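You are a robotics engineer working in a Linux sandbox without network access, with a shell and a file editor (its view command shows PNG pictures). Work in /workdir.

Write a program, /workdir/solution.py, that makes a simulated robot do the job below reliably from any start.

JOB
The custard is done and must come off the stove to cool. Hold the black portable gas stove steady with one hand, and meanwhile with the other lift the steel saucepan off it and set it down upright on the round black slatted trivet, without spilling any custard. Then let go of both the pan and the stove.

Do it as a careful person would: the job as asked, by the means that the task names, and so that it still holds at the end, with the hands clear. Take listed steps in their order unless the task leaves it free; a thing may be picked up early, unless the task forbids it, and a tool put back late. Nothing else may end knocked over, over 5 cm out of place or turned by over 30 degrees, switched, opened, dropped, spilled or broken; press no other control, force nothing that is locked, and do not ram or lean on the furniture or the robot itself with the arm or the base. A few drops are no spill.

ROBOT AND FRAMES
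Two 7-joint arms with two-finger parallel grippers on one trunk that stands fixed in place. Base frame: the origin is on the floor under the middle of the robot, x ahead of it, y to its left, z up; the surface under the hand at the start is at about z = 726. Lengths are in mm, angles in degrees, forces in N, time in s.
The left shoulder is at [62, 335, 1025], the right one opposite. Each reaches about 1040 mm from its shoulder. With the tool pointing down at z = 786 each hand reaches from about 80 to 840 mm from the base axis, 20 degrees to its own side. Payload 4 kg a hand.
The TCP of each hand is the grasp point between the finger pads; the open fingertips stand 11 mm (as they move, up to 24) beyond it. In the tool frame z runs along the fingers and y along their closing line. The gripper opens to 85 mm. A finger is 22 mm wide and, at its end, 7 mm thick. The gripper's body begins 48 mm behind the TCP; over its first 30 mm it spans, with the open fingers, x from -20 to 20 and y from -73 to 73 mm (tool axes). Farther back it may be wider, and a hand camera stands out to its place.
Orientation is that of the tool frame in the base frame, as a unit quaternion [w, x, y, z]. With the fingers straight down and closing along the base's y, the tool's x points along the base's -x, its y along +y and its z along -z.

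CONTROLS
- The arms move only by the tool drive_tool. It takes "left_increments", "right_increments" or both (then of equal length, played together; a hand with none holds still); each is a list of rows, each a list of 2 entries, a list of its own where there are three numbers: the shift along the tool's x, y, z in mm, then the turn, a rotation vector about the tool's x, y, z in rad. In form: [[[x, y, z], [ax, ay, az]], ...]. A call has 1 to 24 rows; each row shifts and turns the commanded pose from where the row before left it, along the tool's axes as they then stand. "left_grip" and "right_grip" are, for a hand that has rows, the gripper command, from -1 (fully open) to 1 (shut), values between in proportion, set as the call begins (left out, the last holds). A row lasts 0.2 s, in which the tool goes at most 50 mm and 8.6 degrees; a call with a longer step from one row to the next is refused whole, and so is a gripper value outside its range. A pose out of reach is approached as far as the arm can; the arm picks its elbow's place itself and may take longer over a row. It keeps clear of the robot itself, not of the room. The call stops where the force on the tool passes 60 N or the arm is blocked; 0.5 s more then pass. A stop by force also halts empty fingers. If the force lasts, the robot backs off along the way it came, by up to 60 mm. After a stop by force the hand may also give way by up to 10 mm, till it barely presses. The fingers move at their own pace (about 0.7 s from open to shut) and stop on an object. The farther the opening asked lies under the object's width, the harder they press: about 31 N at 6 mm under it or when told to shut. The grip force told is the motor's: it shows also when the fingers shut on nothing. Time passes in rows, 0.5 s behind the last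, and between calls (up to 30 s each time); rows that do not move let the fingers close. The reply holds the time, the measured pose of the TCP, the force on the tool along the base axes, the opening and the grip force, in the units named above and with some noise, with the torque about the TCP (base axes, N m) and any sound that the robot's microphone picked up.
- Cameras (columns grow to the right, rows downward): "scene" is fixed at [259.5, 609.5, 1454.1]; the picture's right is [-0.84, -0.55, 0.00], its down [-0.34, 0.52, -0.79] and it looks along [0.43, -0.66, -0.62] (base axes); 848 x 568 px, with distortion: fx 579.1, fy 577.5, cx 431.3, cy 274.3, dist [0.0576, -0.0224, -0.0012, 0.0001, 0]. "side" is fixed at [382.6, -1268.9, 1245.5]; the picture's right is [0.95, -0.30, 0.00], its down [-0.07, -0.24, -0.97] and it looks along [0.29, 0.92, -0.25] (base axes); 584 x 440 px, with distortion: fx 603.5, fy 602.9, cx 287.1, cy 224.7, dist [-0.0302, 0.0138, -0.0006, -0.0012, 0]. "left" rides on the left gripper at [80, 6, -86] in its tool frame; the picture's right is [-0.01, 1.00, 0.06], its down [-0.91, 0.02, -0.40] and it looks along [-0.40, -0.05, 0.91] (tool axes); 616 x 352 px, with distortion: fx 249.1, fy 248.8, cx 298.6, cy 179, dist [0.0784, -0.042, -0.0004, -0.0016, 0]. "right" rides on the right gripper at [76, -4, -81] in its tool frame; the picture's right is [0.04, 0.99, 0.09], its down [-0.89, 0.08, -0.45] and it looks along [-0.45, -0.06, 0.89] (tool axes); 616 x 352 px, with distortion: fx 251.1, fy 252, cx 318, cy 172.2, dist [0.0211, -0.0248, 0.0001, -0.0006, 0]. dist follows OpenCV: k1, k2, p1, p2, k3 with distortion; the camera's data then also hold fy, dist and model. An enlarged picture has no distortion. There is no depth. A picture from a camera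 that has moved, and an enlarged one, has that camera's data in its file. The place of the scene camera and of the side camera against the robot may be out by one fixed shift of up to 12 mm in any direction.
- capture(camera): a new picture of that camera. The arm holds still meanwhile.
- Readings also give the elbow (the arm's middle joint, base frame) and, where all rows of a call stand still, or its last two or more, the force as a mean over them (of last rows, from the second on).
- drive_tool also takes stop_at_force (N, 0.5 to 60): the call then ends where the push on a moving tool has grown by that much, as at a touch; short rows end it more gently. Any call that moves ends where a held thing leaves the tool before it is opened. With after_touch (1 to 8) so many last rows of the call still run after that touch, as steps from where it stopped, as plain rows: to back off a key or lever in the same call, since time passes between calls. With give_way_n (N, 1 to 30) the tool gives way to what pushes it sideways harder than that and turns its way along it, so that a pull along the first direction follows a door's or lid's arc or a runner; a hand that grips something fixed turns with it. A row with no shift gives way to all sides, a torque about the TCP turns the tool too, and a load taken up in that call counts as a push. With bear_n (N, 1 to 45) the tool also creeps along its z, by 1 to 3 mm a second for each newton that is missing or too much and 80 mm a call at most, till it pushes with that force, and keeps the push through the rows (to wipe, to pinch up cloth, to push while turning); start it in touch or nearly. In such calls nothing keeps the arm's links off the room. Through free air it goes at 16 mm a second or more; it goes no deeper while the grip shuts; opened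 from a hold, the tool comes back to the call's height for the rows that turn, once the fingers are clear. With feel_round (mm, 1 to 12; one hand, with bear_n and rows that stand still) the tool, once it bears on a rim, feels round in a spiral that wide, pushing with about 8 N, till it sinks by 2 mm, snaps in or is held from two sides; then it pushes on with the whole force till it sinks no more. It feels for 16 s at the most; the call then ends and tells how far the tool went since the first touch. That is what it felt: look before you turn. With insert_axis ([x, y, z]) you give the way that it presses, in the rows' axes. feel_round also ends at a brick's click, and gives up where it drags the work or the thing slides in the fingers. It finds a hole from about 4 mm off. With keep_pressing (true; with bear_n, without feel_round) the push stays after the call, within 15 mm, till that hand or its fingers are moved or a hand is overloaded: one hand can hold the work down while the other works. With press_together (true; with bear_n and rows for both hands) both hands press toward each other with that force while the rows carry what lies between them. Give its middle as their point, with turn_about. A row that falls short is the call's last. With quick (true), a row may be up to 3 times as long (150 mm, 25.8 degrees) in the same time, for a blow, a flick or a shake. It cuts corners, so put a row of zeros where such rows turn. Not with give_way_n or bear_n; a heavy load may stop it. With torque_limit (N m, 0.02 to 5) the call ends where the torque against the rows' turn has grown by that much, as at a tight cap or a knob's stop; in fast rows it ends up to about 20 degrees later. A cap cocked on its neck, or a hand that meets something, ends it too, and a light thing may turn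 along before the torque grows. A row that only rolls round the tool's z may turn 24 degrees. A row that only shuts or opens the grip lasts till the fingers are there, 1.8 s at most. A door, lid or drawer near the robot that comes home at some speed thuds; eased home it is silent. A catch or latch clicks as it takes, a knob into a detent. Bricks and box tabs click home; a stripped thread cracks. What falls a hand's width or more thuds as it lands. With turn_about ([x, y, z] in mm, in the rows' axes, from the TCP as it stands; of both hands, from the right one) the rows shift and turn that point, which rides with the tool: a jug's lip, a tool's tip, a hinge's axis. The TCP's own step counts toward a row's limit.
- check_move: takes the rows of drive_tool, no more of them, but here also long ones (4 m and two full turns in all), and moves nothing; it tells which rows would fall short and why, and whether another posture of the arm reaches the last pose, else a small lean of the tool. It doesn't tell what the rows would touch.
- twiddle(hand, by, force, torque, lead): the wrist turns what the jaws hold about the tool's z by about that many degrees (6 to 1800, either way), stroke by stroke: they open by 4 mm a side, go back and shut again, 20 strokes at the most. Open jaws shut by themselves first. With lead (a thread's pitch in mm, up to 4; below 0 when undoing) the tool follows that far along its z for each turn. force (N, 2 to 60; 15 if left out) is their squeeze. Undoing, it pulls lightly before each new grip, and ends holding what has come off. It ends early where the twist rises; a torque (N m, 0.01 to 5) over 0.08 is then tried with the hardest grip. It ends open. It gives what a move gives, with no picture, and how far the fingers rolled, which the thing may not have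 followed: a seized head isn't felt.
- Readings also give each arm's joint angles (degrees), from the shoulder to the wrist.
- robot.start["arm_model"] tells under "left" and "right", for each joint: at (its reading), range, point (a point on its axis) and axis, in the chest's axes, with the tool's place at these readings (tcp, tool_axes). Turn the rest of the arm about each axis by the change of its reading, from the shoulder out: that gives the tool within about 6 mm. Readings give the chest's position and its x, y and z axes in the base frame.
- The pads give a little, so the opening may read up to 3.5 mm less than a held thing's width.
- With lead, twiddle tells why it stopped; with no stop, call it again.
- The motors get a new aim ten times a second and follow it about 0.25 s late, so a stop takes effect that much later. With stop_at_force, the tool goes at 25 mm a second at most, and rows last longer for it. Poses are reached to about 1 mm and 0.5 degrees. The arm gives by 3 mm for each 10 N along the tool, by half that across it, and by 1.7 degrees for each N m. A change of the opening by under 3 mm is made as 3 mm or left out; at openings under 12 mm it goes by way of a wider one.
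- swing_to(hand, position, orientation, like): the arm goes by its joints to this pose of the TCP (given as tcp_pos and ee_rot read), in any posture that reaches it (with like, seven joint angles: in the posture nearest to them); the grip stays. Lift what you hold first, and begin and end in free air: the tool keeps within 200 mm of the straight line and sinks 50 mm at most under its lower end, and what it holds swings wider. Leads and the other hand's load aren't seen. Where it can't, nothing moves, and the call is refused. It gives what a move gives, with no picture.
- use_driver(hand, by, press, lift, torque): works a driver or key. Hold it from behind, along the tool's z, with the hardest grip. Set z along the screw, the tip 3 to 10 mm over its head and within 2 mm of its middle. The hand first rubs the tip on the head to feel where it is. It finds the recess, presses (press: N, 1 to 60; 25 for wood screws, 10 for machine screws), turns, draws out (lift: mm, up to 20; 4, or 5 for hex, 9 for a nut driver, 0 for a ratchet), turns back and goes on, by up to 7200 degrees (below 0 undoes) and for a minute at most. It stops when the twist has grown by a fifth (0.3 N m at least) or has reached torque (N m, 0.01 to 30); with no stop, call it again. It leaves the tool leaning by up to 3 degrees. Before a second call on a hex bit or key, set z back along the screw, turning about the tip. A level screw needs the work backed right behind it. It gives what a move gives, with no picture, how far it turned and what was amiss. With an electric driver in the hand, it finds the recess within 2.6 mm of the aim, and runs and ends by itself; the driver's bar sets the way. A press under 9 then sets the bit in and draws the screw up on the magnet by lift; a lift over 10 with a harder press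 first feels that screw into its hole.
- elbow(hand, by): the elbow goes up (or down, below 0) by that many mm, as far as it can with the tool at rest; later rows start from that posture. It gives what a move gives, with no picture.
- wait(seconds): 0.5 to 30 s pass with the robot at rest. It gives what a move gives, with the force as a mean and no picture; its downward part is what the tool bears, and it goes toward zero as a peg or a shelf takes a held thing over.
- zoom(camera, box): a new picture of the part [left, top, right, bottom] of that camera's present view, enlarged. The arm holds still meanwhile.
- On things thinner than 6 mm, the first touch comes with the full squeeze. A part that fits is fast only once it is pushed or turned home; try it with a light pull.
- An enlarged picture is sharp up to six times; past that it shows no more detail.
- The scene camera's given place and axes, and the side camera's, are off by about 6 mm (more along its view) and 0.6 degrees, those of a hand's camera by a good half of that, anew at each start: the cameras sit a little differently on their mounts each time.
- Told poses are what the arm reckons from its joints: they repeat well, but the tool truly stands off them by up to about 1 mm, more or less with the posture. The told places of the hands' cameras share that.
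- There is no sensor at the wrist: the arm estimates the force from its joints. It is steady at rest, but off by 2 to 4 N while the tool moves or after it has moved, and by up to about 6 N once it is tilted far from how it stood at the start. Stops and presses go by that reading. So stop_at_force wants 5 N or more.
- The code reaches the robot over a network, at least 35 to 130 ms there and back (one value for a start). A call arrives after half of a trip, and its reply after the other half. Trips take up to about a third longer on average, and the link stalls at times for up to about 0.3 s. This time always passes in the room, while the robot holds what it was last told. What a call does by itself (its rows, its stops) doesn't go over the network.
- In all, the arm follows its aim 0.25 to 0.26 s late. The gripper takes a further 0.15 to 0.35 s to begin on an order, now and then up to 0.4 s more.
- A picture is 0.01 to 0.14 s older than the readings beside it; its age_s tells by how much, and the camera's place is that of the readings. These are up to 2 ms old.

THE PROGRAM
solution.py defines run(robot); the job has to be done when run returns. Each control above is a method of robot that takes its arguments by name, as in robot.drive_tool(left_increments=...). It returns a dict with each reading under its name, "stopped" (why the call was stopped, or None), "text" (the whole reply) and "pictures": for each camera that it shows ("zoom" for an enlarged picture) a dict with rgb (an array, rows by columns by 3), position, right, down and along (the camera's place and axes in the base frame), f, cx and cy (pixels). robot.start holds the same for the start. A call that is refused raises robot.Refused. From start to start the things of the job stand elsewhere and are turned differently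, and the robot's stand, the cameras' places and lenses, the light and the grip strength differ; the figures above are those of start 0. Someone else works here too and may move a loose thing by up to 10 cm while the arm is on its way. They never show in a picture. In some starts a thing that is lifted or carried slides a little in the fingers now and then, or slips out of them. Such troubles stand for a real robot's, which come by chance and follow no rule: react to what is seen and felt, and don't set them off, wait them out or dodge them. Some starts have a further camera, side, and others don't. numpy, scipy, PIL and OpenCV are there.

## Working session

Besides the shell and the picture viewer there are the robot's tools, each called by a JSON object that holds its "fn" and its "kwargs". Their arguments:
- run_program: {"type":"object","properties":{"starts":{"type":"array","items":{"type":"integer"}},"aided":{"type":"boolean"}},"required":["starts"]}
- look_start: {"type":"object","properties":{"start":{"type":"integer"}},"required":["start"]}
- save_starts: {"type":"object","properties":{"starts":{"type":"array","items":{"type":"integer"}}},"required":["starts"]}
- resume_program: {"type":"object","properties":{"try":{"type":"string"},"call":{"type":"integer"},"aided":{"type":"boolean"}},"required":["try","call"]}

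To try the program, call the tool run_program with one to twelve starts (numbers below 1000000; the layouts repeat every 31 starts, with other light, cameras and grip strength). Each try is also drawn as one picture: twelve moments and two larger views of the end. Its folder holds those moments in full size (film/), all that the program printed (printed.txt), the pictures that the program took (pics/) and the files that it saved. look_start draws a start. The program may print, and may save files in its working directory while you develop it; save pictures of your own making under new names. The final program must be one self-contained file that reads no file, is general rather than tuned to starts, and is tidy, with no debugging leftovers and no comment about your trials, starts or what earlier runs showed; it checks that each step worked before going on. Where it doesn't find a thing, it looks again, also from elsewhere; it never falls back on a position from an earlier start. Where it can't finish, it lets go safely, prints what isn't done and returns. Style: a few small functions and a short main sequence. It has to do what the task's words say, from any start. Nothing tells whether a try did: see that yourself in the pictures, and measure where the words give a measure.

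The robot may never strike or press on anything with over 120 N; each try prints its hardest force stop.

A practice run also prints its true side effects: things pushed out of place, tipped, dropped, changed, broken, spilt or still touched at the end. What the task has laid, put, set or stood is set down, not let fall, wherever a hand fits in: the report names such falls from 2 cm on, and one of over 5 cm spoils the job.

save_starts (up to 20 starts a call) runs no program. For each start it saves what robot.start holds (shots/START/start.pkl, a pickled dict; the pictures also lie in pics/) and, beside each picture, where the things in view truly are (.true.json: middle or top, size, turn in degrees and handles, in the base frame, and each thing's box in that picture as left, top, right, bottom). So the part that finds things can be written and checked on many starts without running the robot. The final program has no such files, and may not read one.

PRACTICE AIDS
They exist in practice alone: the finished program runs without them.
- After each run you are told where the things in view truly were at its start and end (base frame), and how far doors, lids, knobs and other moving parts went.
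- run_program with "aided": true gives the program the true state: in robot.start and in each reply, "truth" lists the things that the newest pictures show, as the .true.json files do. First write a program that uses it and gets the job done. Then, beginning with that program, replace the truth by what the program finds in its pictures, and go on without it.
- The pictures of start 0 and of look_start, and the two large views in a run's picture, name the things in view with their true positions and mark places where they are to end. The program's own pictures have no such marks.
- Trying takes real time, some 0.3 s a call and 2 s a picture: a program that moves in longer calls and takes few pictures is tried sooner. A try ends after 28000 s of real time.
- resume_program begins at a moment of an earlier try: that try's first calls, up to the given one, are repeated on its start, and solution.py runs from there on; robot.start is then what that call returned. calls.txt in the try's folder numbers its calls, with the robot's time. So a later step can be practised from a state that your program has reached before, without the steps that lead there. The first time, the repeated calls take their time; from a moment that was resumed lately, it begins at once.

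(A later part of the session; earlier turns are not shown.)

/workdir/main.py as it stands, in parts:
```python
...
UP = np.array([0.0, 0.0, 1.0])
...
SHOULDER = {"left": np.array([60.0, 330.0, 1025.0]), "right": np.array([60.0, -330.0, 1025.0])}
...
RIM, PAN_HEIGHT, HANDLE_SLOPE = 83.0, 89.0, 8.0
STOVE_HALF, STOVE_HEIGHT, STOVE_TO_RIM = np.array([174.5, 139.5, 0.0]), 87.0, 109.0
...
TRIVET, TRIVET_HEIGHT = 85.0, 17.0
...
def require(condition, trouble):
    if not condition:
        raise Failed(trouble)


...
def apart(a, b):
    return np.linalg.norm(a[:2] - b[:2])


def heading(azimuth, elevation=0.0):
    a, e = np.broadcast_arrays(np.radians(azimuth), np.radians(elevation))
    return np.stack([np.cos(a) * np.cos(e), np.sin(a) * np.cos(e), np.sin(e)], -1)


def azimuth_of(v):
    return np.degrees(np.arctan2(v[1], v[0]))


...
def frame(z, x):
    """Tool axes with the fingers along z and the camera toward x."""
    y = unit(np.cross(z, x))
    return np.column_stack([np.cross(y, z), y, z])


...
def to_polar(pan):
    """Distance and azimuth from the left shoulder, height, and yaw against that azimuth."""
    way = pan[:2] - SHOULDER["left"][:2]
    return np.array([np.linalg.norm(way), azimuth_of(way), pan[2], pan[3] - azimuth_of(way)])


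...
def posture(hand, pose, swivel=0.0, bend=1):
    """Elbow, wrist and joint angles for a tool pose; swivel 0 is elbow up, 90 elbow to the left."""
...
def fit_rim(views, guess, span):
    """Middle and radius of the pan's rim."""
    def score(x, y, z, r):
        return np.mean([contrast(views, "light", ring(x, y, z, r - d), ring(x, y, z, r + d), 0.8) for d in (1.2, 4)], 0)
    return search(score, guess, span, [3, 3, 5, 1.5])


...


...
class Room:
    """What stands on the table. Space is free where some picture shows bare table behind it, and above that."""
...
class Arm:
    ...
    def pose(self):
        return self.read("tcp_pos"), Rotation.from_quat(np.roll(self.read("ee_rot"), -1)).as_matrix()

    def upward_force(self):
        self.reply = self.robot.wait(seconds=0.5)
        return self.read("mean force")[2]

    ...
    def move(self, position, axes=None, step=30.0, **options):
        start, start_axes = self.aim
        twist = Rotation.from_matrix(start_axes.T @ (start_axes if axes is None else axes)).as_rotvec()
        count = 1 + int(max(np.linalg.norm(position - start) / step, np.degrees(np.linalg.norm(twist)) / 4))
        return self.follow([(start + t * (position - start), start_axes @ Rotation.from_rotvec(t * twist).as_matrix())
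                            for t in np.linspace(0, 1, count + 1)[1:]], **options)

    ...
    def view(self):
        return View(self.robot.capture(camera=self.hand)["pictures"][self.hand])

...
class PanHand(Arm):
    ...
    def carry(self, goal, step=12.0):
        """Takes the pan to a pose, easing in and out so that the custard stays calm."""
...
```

View /workdir/v/m.png

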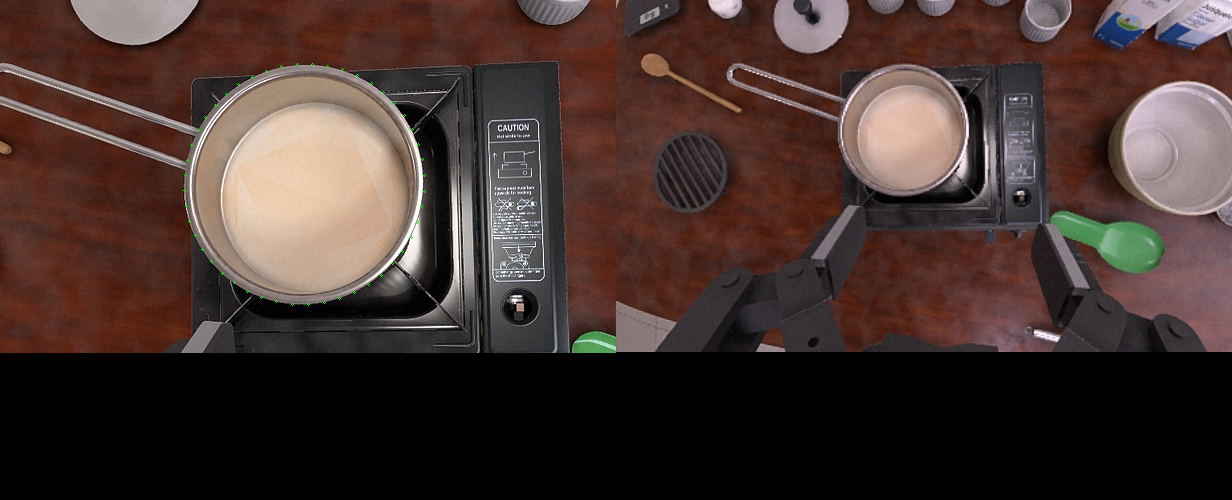

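```bash
cd /workdir && cat > ed.py <<'E'
def edit(*pairs,path='/workdir/main.py'):
    s=open(path).read()
    for a,b in pairs:
        assert s.count(a)==1,(s.count(a),a)
        s=s.replace(a,b)
    open(path,'w').write(s)
    open('/workdir/solution.py','w').write(open('/workdir/main.py').read()+open('/workdir/dbg.py').read())
E
python - <<'E'
from ed import edit
edit(("""    for way, sign in ((upper, 1), (span * out - upper, 1), (axes[:, 2], bend)):""",
"""    for way, sign in ((upper, np.sign(upper[:2] @ out[:2])), (span * out - upper, 1), (axes[:, 2], bend)):"""),
("""    return SHOULDER[hand] + upper, wrist, np.array([-joints[0], *joints[1:], azimuth_of(-link.T @ axes[:, 0])])""",
"""    return SHOULDER[hand] + upper, wrist, np.array([*joints, azimuth_of(-link.T @ axes[:, 0])]) * JOINT_SIGNS[hand]"""),
("""UPPER_ARM, FOREARM, HAND =""","""JOINT_SIGNS = {"left": [-1, 1, 1, 1, 1, 1, 1], "right": [1, 1, -1, 1, -1, 1, -1]}
UPPER_ARM, FOREARM, HAND ="""),
("""def fit_handle(""",'''def on_stove(view, rim, top):
    """Slides a rim that was fitted at nominal size along the line of sight till its pan stands on the stove."""
    camera = np.array(view.picture["position"])
    return camera + (rim[:3] - camera) * (camera[2] - top) / (camera[2] - rim[2] + STOVE_TO_RIM)


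def fit_handle('''),
("""    top = right.pose()[0][2] - 22.5  # the fingertips stand this far under the TCP
    require(abs(top - ledge[2]) < 22, "the right hand did not meet the top of the stove")
    camera = np.array(scene.views[-1].picture["position"])
    scene.size = (camera[2] - top) / (camera[2] - ledge[2])
    scene.rim = camera + scene.size * (scene.rim - camera)
    scene.table = top - STOVE_HEIGHT * scene.size
""","""    scene.top = right.pose()[0][2] - 22.5  # the fingertips stand this far under the TCP
    require(abs(scene.top - ledge[2]) < 35, "the right hand did not meet the top of the stove")
    scene.rim = on_stove(scene.views[-1], scene.rim, scene.top)
"""),
("right.move(ledge + 55 * UP)","right.move(ledge + 62 * UP)"),
("right.move(ledge - 5 * UP, step=2.6,","right.move(ledge - 12 * UP, step=3.2,"),
("""        rim, rim_quality = fit_rim(close, [*middle, RIM * scene.size], [15, 15, 0, 3])
        yaw, handle_quality = fit_handle(close, rim[:3])
        if rim_quality > 0.35 and handle_quality > 0.13:
            scene.room = Room(scene.views + [view], scene.table, scene.stove, scene.trivet)
            # Where both hands' cameras agree, their mean is better than either.
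            return np.r_[(rim[:3] + scene.rim) / 2 if apart(rim, scene.rim) < 10 else rim[:3], yaw]
""","""        rim, rim_quality = fit_rim(close, [*middle, RIM], [24, 24, 35, 0])
        yaw, handle_quality = fit_handle(close, rim[:3])
        if rim_quality > 0.35 and handle_quality > 0.13:
            rim = on_stove(view, rim, scene.top)
            scene.rim = (rim + scene.rim) / 2  # two cameras are better than one, unless the pan has moved
            if apart(rim, scene.rim) > 6:
                scene.rim[:2] = rim[:2]
            scene.room = Room(scene.views + [view], scene.table, scene.stove, scene.trivet)
            return np.r_[scene.rim, yaw]
"""),
("return SimpleNamespace(rim=rim[:3], stove=stove, views=[overview, above])","return Scene(rim[:3], stove, [overview, above])"),
("from types import SimpleNamespace\n\n",""),
("""def find_stove(right):""",'''class Scene:
    """What has been found out so far."""

    def __init__(self, rim, stove, views):
        self.rim, self.stove, self.views = rim, stove, views
        self.top = self.trivet = self.room = None

    @property
    def size(self):
        return (self.rim[2] - self.top) / STOVE_TO_RIM

    @property
    def table(self):
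        return self.top - STOVE_HEIGHT * self.size


def find_stove(right):'''),
("scene.idle_force = right.upward_force()","right.idle_force = right.upward_force()"),
("keep_stove_held(right, scene, press=True)","keep_stove_held(right, press=True)"),
("""def keep_stove_held(right, scene, press=False):
    if press or right.upward_force() < scene.idle_force + 5:""","""def keep_stove_held(right, press=False):
    if press or right.upward_force() < right.idle_force + 5:"""),
("right.upward_force() > scene.idle_force + 5","right.upward_force() > right.idle_force + 5"),
("""            keep_stove_held(right, scene)
            left.carry(lifting""","""            keep_stove_held(right)
            left.carry(lifting"""),
("keep_stove_held(right, scene)","keep_stove_held(right)"),
("left.reach, scene.empty_force =","left.reach, left.idle_force ="),
("""def bears_pan(left, scene):
    return left.upward_force() < scene.empty_force - 6""","""def bears_pan(left):
    return left.upward_force() < left.idle_force - 6"""),
("if bears_pan(left, scene):","if bears_pan(left):"),("require(bears_pan(left, scene),","require(bears_pan(left),"),
("""        self.aim = self.pose()

    def read""","""        self.aim, self.idle_force = self.pose(), 0.0

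    def read"""),
("""    distance, azimuth, height, _ = to_polar(np.r_[scene.trivet, 0])""","""    distance, azimuth, _, _ = to_polar(np.r_[scene.trivet, 0])"""),
("height + PAN_HEIGHT * scene.size, yaw)","scene.table + (TRIVET_HEIGHT + PAN_HEIGHT) * scene.size, yaw)"),
)
E
python -c "
exec(open('/workdir/main.py').read())
axes=frame(heading(0,-61),UP); print(posture('left',(np.array([400,480,1300])-axes@[80,0,-85],axes))[2])"
```

```text
[-4.29404857e+01 -1.28272966e+01 -2.55611489e-16  9.87656326e+01
 -2.02018339e+01  7.30180869e+01  4.52762285e+01]
```

{"fn": "run_program", "kwargs": {"starts": [0], "aided": true}}

```text
start 0: the program ran to its end; ended at 146 s after 61 calls; force stops 0; side effects: none; picture: runs/014_start0/film.png
truly, at the start (base frame, mm): portable gas stove middle [770.0, -266.0, 773.0], turned -84.0 degrees; saucepan middle [792.0, -147.0, 885.0], turned 76.0 degrees; trivet top [690.0, 260.0, 743.0], turned -141.0 degrees; cartridge lever middle [627.0, -362.0, 789.0], slid to 0.0 (shut 0.0, open 23.0)
truly, at the end (base frame, mm): portable gas stove middle [770.0, -266.0, 773.0], turned -84.0 degrees; saucepan middle [723.0, 319.0, 796.0], turned 81.0 degrees; trivet top [690.0, 260.0, 743.0], turned -141.0 degrees; cartridge lever middle [627.0, -362.0, 789.0], slid to 0.1 (shut 0.0, open 23.0); gas knob middle [638.0, -414.0, 767.0], turned to 0.0 degrees (shut 0.0, open 160.0); pan support tray middle [773.0, -233.0, 814.0], turned -84.0 degrees; cartridge lid middle [792.0, -410.0, 803.0], turned to -0.0 degrees (shut 0.0, open 100.0); gas cartridge middle [785.0, -398.0, 773.0], turned 96.0 degrees; whisk middle [439.0, -577.0, 745.0], turned -95.0 degrees; spoon rest middle [635.0, -581.0, 740.0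], turned -105.0 degrees; trivet middle [690.0, 260.0, 735.0], turned -141.0 degrees
truly, parts that move: cartridge lever slides from 0 (shut) to 23 (open) mm: 0 at the start, 0 to 0.1 on the way, 0.1 at the end; cartridge lid turns from 0 (shut) to 100 (open) degrees: -0 at the start, -0 to -0 on the way, -0 at the end; gas knob turns from 0 (shut) to 160 (open) degrees: 0 at the start, 0 to 0 on the way, 0 at the end; dial turns from 0 (shut) to 355 (open) degrees: 0 at the start, 0 to 0 on the way, 0 at the end; kitchen scale tare button slides from 0 (shut) to 2 (open) mm: -0 at the start, -0 to -0 on the way, -0 at the end
The pan stands on the trivet.
```

```bash
cd /workdir && cat main.py
```

```text
"""Moves the saucepan from the gas stove to the trivet while the other hand holds the stove.

A pan pose is [x, y, z, yaw]: the middle of its rim and the direction of its handle.
Sizes of things are nominal; they are scaled by the measured size of the rim.
"""
import cv2
import numpy as np
from scipy import ndimage
from scipy.spatial.transform import Rotation

UP = np.array([0.0, 0.0, 1.0])
RISE = np.array([0.0, 0.0, 1.0, 0.0])

SHOULDER = {"left": np.array([60.0, 330.0, 1025.0]), "right": np.array([60.0, -330.0, 1025.0])}
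JOINT_SIGNS = {"left": [-1, 1, 1, 1, 1, 1, 1], "right": [1, 1, -1, 1, -1, 1, -1]}
UPPER_ARM, FOREARM, HAND = 420.8, 314.4, 309.5
HAND_BALLS = np.array([[0, 40, -10, 22], [0, -40, -10, 22], [0, 48, -62, 30], [0, -48, -62, 30], [-48, 0, -110, 34],
                       [75, 0, -110, 45], [0, 0, -120, 46], [0, 0, -180, 48], [0, 0, -245, 46]], float)

RIM, PAN_HEIGHT, HANDLE_SLOPE = 83.0, 89.0, 8.0
STOVE_HALF, STOVE_HEIGHT, STOVE_TO_RIM = np.array([174.5, 139.5, 0.0]), 87.0, 109.0
STOVE_LEDGE = (38.0, -120.0, 0.0)  # bare casing in front of the burner, away from the controls
TRIVET, TRIVET_HEIGHT = 85.0, 17.0

OPEN_ROLL, HOLD_ROLL, OPEN_JAWS, HOLD_JAWS = 45.0, 58.0, 72.0, 45.0
STANDOFF, CARRY_HEIGHT, ELBOW_IN, EASY_LOAD = 55.0, 185.0, -70.0, 31.0


class Failed(Exception):
    """A step did not work."""


def require(condition, trouble):
    if not condition:
        raise Failed(trouble)


# ---------------------------------------------------------------- geometry

def unit(v):
    return np.asarray(v, float) / np.linalg.norm(v)


def apart(a, b):
    return np.linalg.norm(a[:2] - b[:2])


def heading(azimuth, elevation=0.0):
    a, e = np.broadcast_arrays(np.radians(azimuth), np.radians(elevation))
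    return np.stack([np.cos(a) * np.cos(e), np.sin(a) * np.cos(e), np.sin(e)], -1)


def azimuth_of(v):
    return np.degrees(np.arctan2(v[1], v[0]))


def turn(axis, degrees):
    return Rotation.from_rotvec(np.asarray(axis) * np.radians(degrees)).as_matrix()


def frame(z, x):
    """Tool axes with the fingers along z and the camera toward x."""
    y = unit(np.cross(z, x))
    return np.column_stack([np.cross(y, z), y, z])


def placed(x, y, z, yaw, points):
    """Points of a thing's own frame, in the base frame."""
    c, s = np.cos(np.radians(yaw)), np.sin(np.radians(yaw))
    u, v, w = np.transpose(points)
    return np.stack(np.broadcast_arrays(x + c * u - s * v, y + s * u + c * v, z + w), -1)


def ring(x, y, z, radius, count=48):
    angles = np.linspace(0, 2 * np.pi, count, endpoint=False)
    return np.stack(np.broadcast_arrays(x + radius * np.cos(angles), y + radius * np.sin(angles), z), -1)


def to_polar(pan):
    """Distance and azimuth from the left shoulder, height, and yaw against that azimuth."""
    way = pan[:2] - SHOULDER["left"][:2]
    return np.array([np.linalg.norm(way), azimuth_of(way), pan[2], pan[3] - azimuth_of(way)])


def from_polar(distance, azimuth, height, yaw):
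    return np.array([*(SHOULDER["left"] + distance * heading(azimuth))[:2], height, yaw + azimuth])


def between(a, b, share):
    """Pan pose part way from a to b, on an arc round the left shoulder."""
    return from_polar(*((1 - share) * to_polar(a) + share * to_polar(b)))


def handle_height(reach):
    """Height of the handle over the rim, at a distance from the pan's middle."""
    return (reach - 150) * np.tan(np.radians(HANDLE_SLOPE))


def fork_pose(pan, reach, roll=HOLD_ROLL, back=0.0):
    """Tool pose across the handle, with one finger under it and the other over it, farther out."""
    fingers = heading(pan[3] - 90, -2)
    axes = frame(fingers, turn(fingers, 90 - roll) @ heading(pan[3], HANDLE_SLOPE + 90))
    return pan[:3] + reach * heading(pan[3]) + handle_height(reach) * UP + (5 - back) * fingers, axes


def posture(hand, pose, swivel=0.0, bend=1):
    """Elbow, wrist and joint angles for a tool pose; swivel 0 is elbow up, 90 elbow to the left."""
    position, axes = pose
    wrist = position - HAND * axes[:, 2]
    span = np.clip(np.linalg.norm(wrist - SHOULDER[hand]), 150, UPPER_ARM + FOREARM - 0.1)
    out = unit(wrist - SHOULDER[hand])
    along = (span ** 2 + UPPER_ARM ** 2 - FOREARM ** 2) / (2 * span)
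    upper = along * out + np.sqrt(UPPER_ARM ** 2 - along ** 2) * turn(out, -swivel) @ frame(out, UP)[:, 0]
    joints, link = [], np.eye(3)
    for way, sign in ((upper, np.sign(upper[:2] @ out[:2])), (span * out - upper, 1), (axes[:, 2], bend)):
        local = link.T @ unit(way)
        joints += [azimuth_of(sign * local), sign * np.degrees(np.arccos(local[2]))]
        link = link @ turn(UP, joints[-2]) @ turn([0, 1, 0], joints[-1])
    return SHOULDER[hand] + upper, wrist, np.array([*joints, azimuth_of(-link.T @ axes[:, 0])]) * JOINT_SIGNS[hand]


# ---------------------------------------------------------------- pictures

def ramp(values, low, high):
    return np.clip((values - low) / (high - low), 0, 1)


class View:
    """A picture with maps of its brightness, of the bare red-brown table and of black things."""

    def __init__(self, picture):
        self.picture = picture
        rgb = picture["rgb"].astype(np.float32)
        red, green, blue = np.moveaxis(cv2.GaussianBlur(rgb, (0, 0), 1.0), -1, 0)
        redness = (red - green) / (red + green + 6)
        wood = redness > np.percentile(redness, [5, 99]) @ [0.45, 0.55]
        wood_red, cast = np.median(red[wood]), np.median(redness[~wood])
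        reddish = ramp((redness - cast) / (np.median(redness[wood]) - cast), 0.17, 0.5)
        yellowness = (green - blue) / (abs(red - blue) + 6)
        self.maps = {"light": np.log(cv2.GaussianBlur(rgb.mean(2), (0, 0), 0.7) + 0.3 * wood_red),
                     "table": reddish * ramp(red / wood_red, 2.2, 1.8) * ramp(yellowness, 0.55, 0.4),
                     "black": (1 - reddish) * ramp(green / wood_red, 1.5, 1.1)}

    def pixels(self, points):
        p = self.picture
        local = (points - np.array(p["position"])) @ np.array([p["right"], p["down"], p["along"]]).T
        x, y = np.moveaxis(local[..., :2] / np.maximum(local[..., 2:], 1e-3), -1, 0)
        k1, k2, p1, p2, k3 = p.get("dist", np.zeros(5))
        r2 = np.minimum(x * x + y * y, (p["cx"] ** 2 + p["cy"] ** 2) / p["f"] ** 2)
        gain = 1 + r2 * (k1 + r2 * (k2 + r2 * k3)) + np.clip(2 * (p1 * y + p2 * x), -0.1, 0.1)
        return p["cx"] + p["f"] * (x * gain + p2 * r2), p["cy"] + p.get("fy", p["f"]) * (y * gain + p1 * r2)

    def sample(self, name, points):
        """A map's values where the points show; nan outside the picture."""
        return ndimage.map_coordinates(self.maps[name], self.pixels(points)[::-1], order=1, cval=np.nan)

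    def hide(self, points):
        """Leaves out the part of the picture that a convex thing with these corners covers."""
        outline = cv2.convexHull(np.clip(np.stack(self.pixels(points), -1), -1e4, 1e4).astype(np.int32))
        for values in self.maps.values():
            values[cv2.fillConvexPoly(np.zeros(values.shape, np.uint8), outline, 1) > 0] = np.nan


def contrast(views, name, inside, outside, cap=1.0):
    """Mean step of a map from the outside points to the inside points."""
    steps = [np.clip(view.sample(name, inside) - view.sample(name, outside), -cap, cap) for view in views]
    return np.nan_to_num(steps).mean((0, -1))


def search(score, guess, span, step):
    """The best-scoring parameters within span of the guess, on ever finer grids, and their score."""
    best, step = np.array(guess, float), np.array(step, float)
    counts = np.round(np.array(span) / step)
    for _ in range(8):
        grid = best + step * np.stack(np.meshgrid(*[np.arange(-n, n + 1) for n in counts]), -1).reshape(-1, len(best))
        scores = np.concatenate([score(*part.T[..., None]) for part in np.array_split(grid, 1 + len(grid) // 3000)])
        best, counts, step = grid[scores.argmax()], np.minimum(counts, 2), step * 0.55
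    return best, scores.max()


def spot_pan(view, guess, span):
    """Rough middle of the rim: a bright disc with the black stove under it."""
    def score(x, y, z):
        stove = np.nan_to_num(view.sample("black", ring(x, y, z - STOVE_TO_RIM, 125, 16))).mean(-1)
        return (stove + 0.2) * contrast([view], "light", ring(x, y, z, RIM - 7, 24), ring(x, y, z, RIM + 7, 24), 0.6)
    return search(score, guess, span, [8, 8, 20])[0]


def fit_rim(views, guess, span):
    """Middle and radius of the pan's rim."""
    def score(x, y, z, r):
        return np.mean([contrast(views, "light", ring(x, y, z, r - d), ring(x, y, z, r + d), 0.8) for d in (1.2, 4)], 0)
    return search(score, guess, span, [3, 3, 5, 1.5])


def on_stove(view, rim, top):
    """Slides a rim that was fitted at nominal size along the line of sight till its pan stands on the stove."""
    camera = np.array(view.picture["position"])
    return camera + (rim[:3] - camera) * (camera[2] - top) / (camera[2] - rim[2] + STOVE_TO_RIM)


def fit_handle(views, middle):
    """Direction of the handle: two bright wires that run out from the rim."""
    def wires(yaw, offsets):
        points = [(r, side * d, handle_height(r)) for r in range(95, 210, 6) for side in (-1, 1) for d in offsets]
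        return placed(*middle, yaw, points)
    best, quality = search(lambda yaw: contrast(views, "light", wires(yaw, (12.3, 12.3)), wires(yaw, (6, 18.6)), 0.4),
                           [90], [180], [0.5])
    return best[0], quality


def fit_stove(view, rim):
    """Middle and turn of the stove's top, from its outline against the table."""
    square = np.array([p for s in (-1, 1) for a in np.linspace(-0.9, 0.9, 12) for p in ((a, s, 0), (s, a, 0))])

    def score(band):
        return lambda *pose: contrast([view], "table", *(placed(*pose, square * (STOVE_HALF + d)) for d in (band, -band)))
    rough, _ = search(score(12), [*(rim - STOVE_TO_RIM * UP), -90], [100, 100, 0, 80], [10, 10, 1, 5])
    return search(score(4), rough, [9, 9, 24, 3], [3, 3, 6, 1])


def fit_trivet(views, guess, span, radius):
    """Middle of the trivet's top: a black ring with bare table round it."""
    def score(x, y):
        return np.mean([np.nan_to_num(view.sample("black", ring(x, y, guess[2], radius - 4)) *
                                      view.sample("table", ring(x, y, guess[2], radius + d))).mean(-1)
                        for view in views for d in (3, 9)], 0)
    best, quality = search(score, guess[:2], [span, span], [5, 5])
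    return np.array([*best, guess[2]]), quality


class Room:
    """What stands on the table. Space is free where some picture shows bare table behind it, and above that."""
    CELL = 10

    def __init__(self, views, table, stove, trivet):
        self.corner = np.array([100.0, -400.0, table])
        points = self.corner + self.CELL * np.stack(np.indices((105, 135, 40)), -1)
        free = np.any([view.sample("table", points) > 0.6 for view in views], 0) | (points[..., 2] > table + 260)
        bare = ndimage.binary_opening(free[..., 0], iterations=2).astype(np.uint8)
        top = ndimage.binary_erosion(cv2.fillConvexPoly(bare, cv2.convexHull(cv2.findNonZero(bare)), 1), iterations=2)
        top &= np.any(abs((points[:, :, 0] - stove[:3]) @ turn(UP, stove[3]))[..., :2] > STOVE_HALF[:2] + 25, -1)
        top &= np.linalg.norm(points[:, :, 0] - trivet, axis=-1) > TRIVET + 15
        self.distance = self.CELL * ndimage.distance_transform_edt(free | (np.cumsum(free, 2) > 2) | ~top[..., None])

    def gap(self, centres, radii):
        """Least distance from these balls to anything."""
        cells = (centres - self.corner) / self.CELL
        return np.min(ndimage.map_coordinates(self.distance, cells.T, order=1, mode="nearest") - radii)

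    def arm_gap(self, pose, swivel):
        elbow, wrist, _ = posture("left", pose, swivel)
        return min(self.gap(pose[0] + HAND_BALLS[:, :3] @ pose[1].T, HAND_BALLS[:, 3]),
                   self.gap(np.linspace(wrist, elbow, 6), 52))


# ---------------------------------------------------------------- arms

class Arm:
    """One arm, with its last readings and the pose that it was last told."""

    def __init__(self, robot, hand):
        self.robot, self.hand, self.reply = robot, hand, robot.start
        self.aim, self.idle_force = self.pose(), 0.0

    def read(self, name):
        return np.array(self.reply[f"{self.hand}_{name}"], float)

    def pose(self):
        return self.read("tcp_pos"), Rotation.from_quat(np.roll(self.read("ee_rot"), -1)).as_matrix()

    def upward_force(self):
        self.reply = self.robot.wait(seconds=0.5)
        return self.read("mean force")[2]

    def rows(self, poses):
        return {f"{self.hand}_increments": [
            [(axes.T @ (p - position)).tolist(), Rotation.from_matrix(axes.T @ a).as_rotvec().tolist()]
            for (position, axes), (p, a) in zip([self.aim] + poses, poses)]}

    def can_follow(self, poses):
        return not any("fall short" in key for key in self.robot.check_move(**self.rows(poses)))

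    def follow(self, poses, **options):
        """Drives through the poses, one row each; False where the move was stopped or fell short."""
        for first in range(0, len(poses), 24):
            part = poses[first:first + 24]
            self.reply = self.robot.drive_tool(**self.rows(part), **options)
            if self.reply["stopped"] or any("out of reach" in key for key in self.reply):
                self.aim = self.pose()
                return False
            self.aim = part[-1]
        return True

    def move(self, position, axes=None, step=30.0, **options):
        start, start_axes = self.aim
        twist = Rotation.from_matrix(start_axes.T @ (start_axes if axes is None else axes)).as_rotvec()
        count = 1 + int(max(np.linalg.norm(position - start) / step, np.degrees(np.linalg.norm(twist)) / 4))
        return self.follow([(start + t * (position - start), start_axes @ Rotation.from_rotvec(t * twist).as_matrix())
                            for t in np.linspace(0, 1, count + 1)[1:]], **options)

    def shift(self, by, **options):
        return self.move(self.aim[0] + by, **options)

    def jaws(self, opening):
        self.follow([self.aim] * 3, **{f"{self.hand}_grip": 1 - 2 * opening / 85})

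    def swing(self, pose, swivel=0.0, bend=1):
        self.reply = self.robot.swing_to(
            hand=self.hand, position=pose[0].tolist(), like=posture(self.hand, pose, swivel, bend)[2].tolist(),
            orientation=np.roll(Rotation.from_matrix(pose[1]).as_quat(), 1).tolist())
        self.aim = self.pose() if self.reply["stopped"] else pose
        require(not self.reply["stopped"], f"the {self.hand} arm was stopped on its way")

    def view(self):
        return View(self.robot.capture(camera=self.hand)["pictures"][self.hand])

    def look_from(self, camera, azimuth=0.0, pitch=61.0):
        axes = frame(heading(azimuth, -pitch), UP)
        self.swing((camera - axes @ [80, 0, -85], axes))
        return self.view()

    def close_up(self, view, middle, radius):
< truncated lines 325-341 >
...ef carry(self, goal, step=12.0):
        """Takes the pan to a pose, easing in and out so that the custard stays calm."""
        for _ in range(12):
            start = self.pan()
            rows = 3 + int(max(np.linalg.norm((goal - start)[:3]) / step, abs(goal - start)[3] / 2.5))
            legs = 1 + (rows - 1) // 24
            shares = np.sin(np.linspace(0, np.pi / 2, 1 + rows // legs)[1:]) ** 2 / legs
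            if self.follow([fork_pose(between(start, goal, s), self.reach) for s in shares]):
                if legs == 1:
                    return
            else:
                require("held thing" in str(self.reply["stopped"]), "the arm was stopped while it moved the pan")
        raise Failed("the pan keeps slipping")

    def lower(self, depth):
        """Lowers the pan till something bears it, to at most depth under its rest; False if nothing does."""
        self.carry(self.rest + 28 * RISE)
        for _ in range(3):
            if self.move(fork_pose(self.rest - depth * RISE, self.reach)[0], step=1.7, stop_at_force=7):
                break
            if self.pan()[2] < self.rest[2] + 12:
                self.rest = None
                return True
        return False

    def let_go(self):
        """Opens, backs off the handle and rises."""
        self.jaws(OPEN_JAWS)
        self.aim = self.pose()
        pan, reach, self.reach = self.pan(), self.reach, None
        self.move(*fork_pose(pan, reach, OPEN_ROLL))
        self.move(*fork_pose(pan, reach, OPEN_ROLL, STANDOFF), step=8)
        self.shift(270 * UP)


# ---------------------------------------------------------------- planning

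def shoulder_load(pan, reach, swivel):
    """Torque in N m that arm and pan put on the joint that lifts the left arm."""
    pose = fork_pose(pan, reach)
    elbow, wrist, _ = posture("left", pose, swivel)
    levers = np.array([elbow, wrist, pose[0], pan[:3]])[:, :2] - SHOULDER["left"][:2]
    return 9.81e-3 * np.array([1.98, 1.96, 1.08, 1.33]) @ levers @ unit(levers[0])


def joint_margin(pose, swivel):
    """Degrees that the left elbow and wrist have to spare."""
    joints = posture("left", pose, swivel)[2]
    return min(145 - joints[3], joints[3] - 22, 117 - joints[5])


def lifting_pose(pan, reach):
    """Where to turn and draw the pan on the stove so that the shoulder can lift it."""
    distance, azimuth, height, yaw = to_polar(pan)
    best_yaw = max(yaw, 136)
    for new_yaw, draw in [(y, 0) for y in np.arange(yaw, best_yaw, 3)] + [(best_yaw, d) for d in (0, 10, 20, 30)]:
        option = from_polar(distance - draw, azimuth, height + 2, new_yaw)
        if shoulder_load(option, reach, ELBOW_IN) < EASY_LOAD:
            break
    return option


def plan_grip(scene, pan):
    """How far to turn the handle first, for the hand to get at it, and where to take it."""
    options = []
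    for first_turn in (0, *range(20, 101, 10)):
        for reach in np.array([146, 172]) * scene.size:
            start = pan + [0, 0, 0, first_turn]
            end = lifting_pose(start, reach)
            poses = [fork_pose(start, reach, OPEN_ROLL, STANDOFF)]
            poses += [fork_pose(between(start, end, s), reach) for s in np.linspace(0, 1, 10)]
            gap = min(scene.room.arm_gap(pose, ELBOW_IN) for pose in poses)
            strain = max(0, shoulder_load(end, reach, ELBOW_IN) - EASY_LOAD - 1)
            if gap > -15 and min(joint_margin(pose, ELBOW_IN) for pose in poses) > 0:
                cost = 6 * strain - min(gap, 35) + 20 * (first_turn > 0) + 0.15 * first_turn
                options.append((cost, reach, first_turn))
    require(options, "there is no free way to the pan's handle")
    return min(options)[1:]


def lookout(goal):
    """Pan pose short of the goal from which the hand's camera sees the trivet."""
    return goal + np.r_[140 * UP - 110 * heading(goal[3] - 90), 0]


def resting_poses(scene, reach):
    """Poses of the pan on the trivet that the arm can serve, the best first."""
    options = []
    distance, azimuth, _, _ = to_polar(np.r_[scene.trivet, 0])
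    for yaw in range(6, 230, 8):
        goal = from_polar(distance, azimuth, scene.table + (TRIVET_HEIGHT + PAN_HEIGHT) * scene.size, yaw)
        poses = [fork_pose(goal, reach), fork_pose(goal, reach, OPEN_ROLL, STANDOFF), fork_pose(lookout(goal), reach)]
        margin = min(joint_margin(pose, 0) for pose in poses)
        gap = min(scene.room.gap(ring(*(lookout(goal)[:3] - 60 * UP), 55), 35),
                  *(scene.room.arm_gap(pose, 0) for pose in poses))
        strain = max(0, shoulder_load(goal, reach, 0) - EASY_LOAD + 1)
        if margin > 0 and gap > -15 and strain < 4:
            options.append((15 * strain - 2 * min(gap, 50) - 2 * min(margin, 12) + 0.1 * abs(yaw - 80), yaw, goal))
    return [goal for _, _, goal in sorted(options)]


def plan_way(left, scene):
    """A resting pose on the trivet and the high way there."""
    here = left.pan()
    for goal in resting_poses(scene, left.reach):
        distance, azimuth, _, yaw = to_polar(lookout(goal))
        wide = [from_polar(665, azimuth, here[2], yaw)] if yaw > 120 and distance < 665 else []
        way = wide + [from_polar(distance, azimuth, here[2], yaw), lookout(goal)]
        pans = [between(a, b, s) for a, b in zip([here] + way, way + [goal]) for s in np.linspace(0.2, 1, 5)]
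        if left.can_follow([fork_pose(pan, left.reach) for pan in pans] + [fork_pose(goal, left.reach, back=STANDOFF)]):
            return goal, way
    raise Failed("there is no free way to the trivet")


# ---------------------------------------------------------------- steps

class Scene:
    """What has been found out so far."""

    def __init__(self, rim, stove, views):
        self.rim, self.stove, self.views = rim, stove, views
        self.top = self.trivet = self.room = None

    @property
    def size(self):
        return (self.rim[2] - self.top) / STOVE_TO_RIM

    @property
    def table(self):
        return self.top - STOVE_HEIGHT * self.size


def find_stove(right):
    for camera in ([610, -240, 1300], [560, -120, 1340], [700, -380, 1320]):
        overview = right.look_from(camera, pitch=52)
        middle = spot_pan(overview, [780, -150, 915], [250, 350, 40])
        above = right.look_from(middle + [-70, -70, 335])
        rim, rim_quality = fit_rim([right.close_up(above, middle, 130)], [*middle, RIM], [24, 24, 45, 0])
        stove, stove_quality = fit_stove(above, rim[:3])
        if rim_quality > 0.35 and stove_quality > 0.35:
            return Scene(rim[:3], stove, [overview, above])
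    raise Failed("the stove with the pan was not found")


def hold_stove(right, scene):
    """Presses the shut right hand on the stove's casing; the height of the touch gives the scene its scale."""
    ledge = placed(*scene.stove[:2], scene.rim[2] - STOVE_TO_RIM, scene.stove[3], STOVE_LEDGE)
    lean = azimuth_of(ledge - SHOULDER["right"]) + 60
    right.jaws(0)
    right.swing((ledge + [-90, 0, 260], frame(heading(lean, -70), -UP)), swivel=-25)
    require(right.move(ledge + 62 * UP), "the right hand can't get over the stove")
    right.idle_force = right.upward_force()
    right.move(ledge - 12 * UP, step=3.2, stop_at_force=7)
    keep_stove_held(right, press=True)
    scene.top = right.pose()[0][2] - 22.5  # the fingertips stand this far under the TCP
    require(abs(scene.top - ledge[2]) < 35, "the right hand did not meet the top of the stove")
    scene.rim = on_stove(scene.views[-1], scene.rim, scene.top)


def keep_stove_held(right, press=False):
    if press or right.upward_force() < right.idle_force + 5:
        right.follow([right.aim] * 6, bear_n=13, keep_pressing=True)
        require(right.upward_force() > right.idle_force + 5, "the right hand does not bear on the stove")


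def find_trivet(left, scene):
    """Looks over the left of the table for the trivet and for what stands in the way."""
    radius, views = TRIVET * scene.size, []
    middle = np.array([560, 280, scene.table + TRIVET_HEIGHT * scene.size])
    for cameras in ([[400, 480, 1300], [400, 130, 1300], [780, 450, 1300]], [[580, 100, 1250], [580, 620, 1250]]):
        views += [left.look_from(camera) for camera in cameras]
        rough, _ = fit_trivet(views, middle, 380, radius)
        views.append(left.look_from(np.maximum(rough + [-60, 60, 500], [400, -50, 0])))
        scene.trivet, quality = fit_trivet([left.close_up(views[-1], rough, 170)], rough, 25, radius)
        if quality > 0.4:
            scene.views += views
            return
    raise Failed("the trivet was not found")


def find_pan(left, scene):
    """Pose of the pan on the stove, seen from above its handle."""
    for offset in ([-70, 170, 335], [-130, 240, 360]):
        view = left.look_from(scene.rim + offset, azimuth=-15, pitch=57)
        middle = spot_pan(view, scene.rim, [140, 140, 0])
        close = [left.close_up(view, middle + [0, 40, 0], 200)]
        rim, rim_quality = fit_rim(close, [*middle, RIM], [24, 24, 35, 0])
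        yaw, handle_quality = fit_handle(close, rim[:3])
        if rim_quality > 0.35 and handle_quality > 0.13:
            rim = on_stove(view, rim, scene.top)
            scene.rim = (rim + scene.rim) / 2  # two cameras are better than one, unless the pan has moved
            if apart(rim, scene.rim) > 6:
                scene.rim[:2] = rim[:2]
            scene.room = Room(scene.views + [view], scene.table, scene.stove, scene.trivet)
            return np.r_[scene.rim, yaw]
    raise Failed("the pan was not found on the stove")


def turn_handle(left, pan, by):
    """Draws the handle round toward the robot with the shut fingers, from above."""
    def hook(yaw):
        position = pan[:3] + 175 * heading(yaw)
        return position, frame(heading(azimuth_of(position - SHOULDER["left"]), -50), UP)
    position, axes = hook(pan[3] - 18)
    require(joint_margin((position, axes), 0) > 0, "the pan's handle is out of reach")
    left.jaws(0)
    left.swing((position + 60 * UP - 130 * axes[:, 2], axes))
    arrived = left.move(position + 50 * UP - 15 * axes[:, 2]) and left.move(position, stop_at_force=9)
    if arrived:
        left.follow([hook(yaw) for yaw in np.arange(pan[3] - 16, pan[3] + by - 8, 2.0)], stop_at_force=20)
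        left.shift(15 * heading(pan[3] + by - 90))
    left.shift(50 * UP)
    left.shift(-130 * left.aim[1][:, 2])


def pan_still_there(left, scene, pan):
    rim, quality = fit_rim([left.view()], [*pan[:3], RIM * scene.size], [110, 110, 0, 0])
    return quality < 0.12 or apart(rim, pan) < 18


def grip_pan(left, scene, pan, reach):
    """Forks the handle; False, with the hand withdrawn, where that did not work."""
    position, axes = fork_pose(pan, reach, OPEN_ROLL, STANDOFF)
    left.jaws(OPEN_JAWS)
    left.swing((position + 200 * UP, axes), ELBOW_IN, bend=-1)
    if not (left.move(position + 60 * UP, stop_at_force=14) and pan_still_there(left, scene, pan)
            and left.move(position, stop_at_force=14)):
        left.move(position + 200 * UP, axes)
        return False
    left.reach, left.idle_force = reach, left.upward_force()
    if left.move(*fork_pose(pan, reach, OPEN_ROLL), stop_at_force=12) and left.move(*fork_pose(pan, reach)):
        left.jaws(HOLD_JAWS)
        return True
    left.let_go()
    return False


def bears_pan(left):
    return left.upward_force() < left.idle_force - 6


def lift_pan(left, right, scene):
    for _ in range(5):
        pan = find_pan(left, scene)
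        reach, first_turn = plan_grip(scene, pan)
        require(resting_poses(scene, reach), "there is no room for the hand at the trivet")
        if first_turn:
            turn_handle(left, pan, first_turn)
        elif grip_pan(left, scene, pan, reach):
            keep_stove_held(right)
            left.carry(lifting_pose(pan, reach), step=5)
            left.rest = left.pan()
            left.carry(left.rest + 28 * RISE, step=3)
            if bears_pan(left):
                left.carry(left.rest + CARRY_HEIGHT * RISE)
                return
            left.lower(2)
            left.rest = None
            left.let_go()
    raise Failed("the pan could not be lifted")


def see_trivet(left, scene):
    """The trivet as the camera of the loaded hand sees it, or None."""
    view, pan, (position, axes) = left.view(), left.pan(), left.aim
    view.hide(np.vstack([ring(*pan[:3], RIM + 8), ring(*pan[:2], pan[2] - PAN_HEIGHT - 8, RIM)]))
    view.hide(position + np.array([[x, side * y, z] for x in (-14, 14) for side in (-1, 1)
                                   for y, z in ((36, 24), (68, -50), (68, -80))]) @ axes.T)
    trivet, quality = fit_trivet([view], scene.trivet, 120, TRIVET * scene.size)
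    return trivet if quality > 0.2 else None


def set_pan_down(left, right, scene):
    _, azimuth, height, _ = to_polar(left.pan())
    left.carry(from_polar(665, azimuth + 5, height, 90))  # near enough to bear the pan with the elbow up
    left.robot.elbow(hand="left", by=400)
    for _ in range(4):
        left.rest, way = plan_way(left, scene)
        for pan in way:
            left.carry(pan)
        require(bears_pan(left), "the pan has slipped out of the hand")
        trivet = see_trivet(left, scene)
        if trivet is not None and apart(trivet, scene.trivet) > 20:
            scene.trivet = trivet
        else:
            keep_stove_held(right)
            left.carry(left.rest + 140 * RISE)
            if left.lower(10):
                return
        left.carry(np.r_[left.pan()[:2], height, left.pan()[3]])
    raise Failed("the pan did not come to rest on the trivet")


def check_pan(left, scene):
    middle = scene.trivet + PAN_HEIGHT * scene.size * UP
    view = left.look_from(np.maximum(middle + [-40, 0, 420], [400, -50, 0]))
    rim, quality = fit_rim([left.close_up(view, middle, 170)], [*middle, RIM * scene.size], [80, 80, 0, 3])
    require(quality > 0.25 and apart(rim, middle) < 40, "the pan is not seen in the middle of the trivet")


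def let_go(left, right):
    """Sets the pan down if it is still in the air, and takes both hands away."""
    try:
        if left.rest is not None:
            left.carry(np.r_[left.rest[:2], left.pan()[2], left.rest[3]])
            left.lower(30)
    except (Failed, left.robot.Refused):
        left.shift(-400 * UP, stop_at_force=8)
    if left.reach is not None:
        left.let_go()
    right.aim = right.pose()
    right.shift(60 * UP)
    right.shift(np.array([-100, 0, 80]))


def run(robot):
    left, right = PanHand(robot, "left"), Arm(robot, "right")
    try:
        scene = find_stove(right)
        hold_stove(right, scene)
        find_trivet(left, scene)
        lift_pan(left, right, scene)
        set_pan_down(left, right, scene)
        left.let_go()
        check_pan(left, scene)
        print("The pan stands on the trivet.")
    except (Failed, robot.Refused) as trouble:
        print(f"Not done: the pan is not known to stand on the trivet, as {trouble}.")
    let_go(left, right)
```

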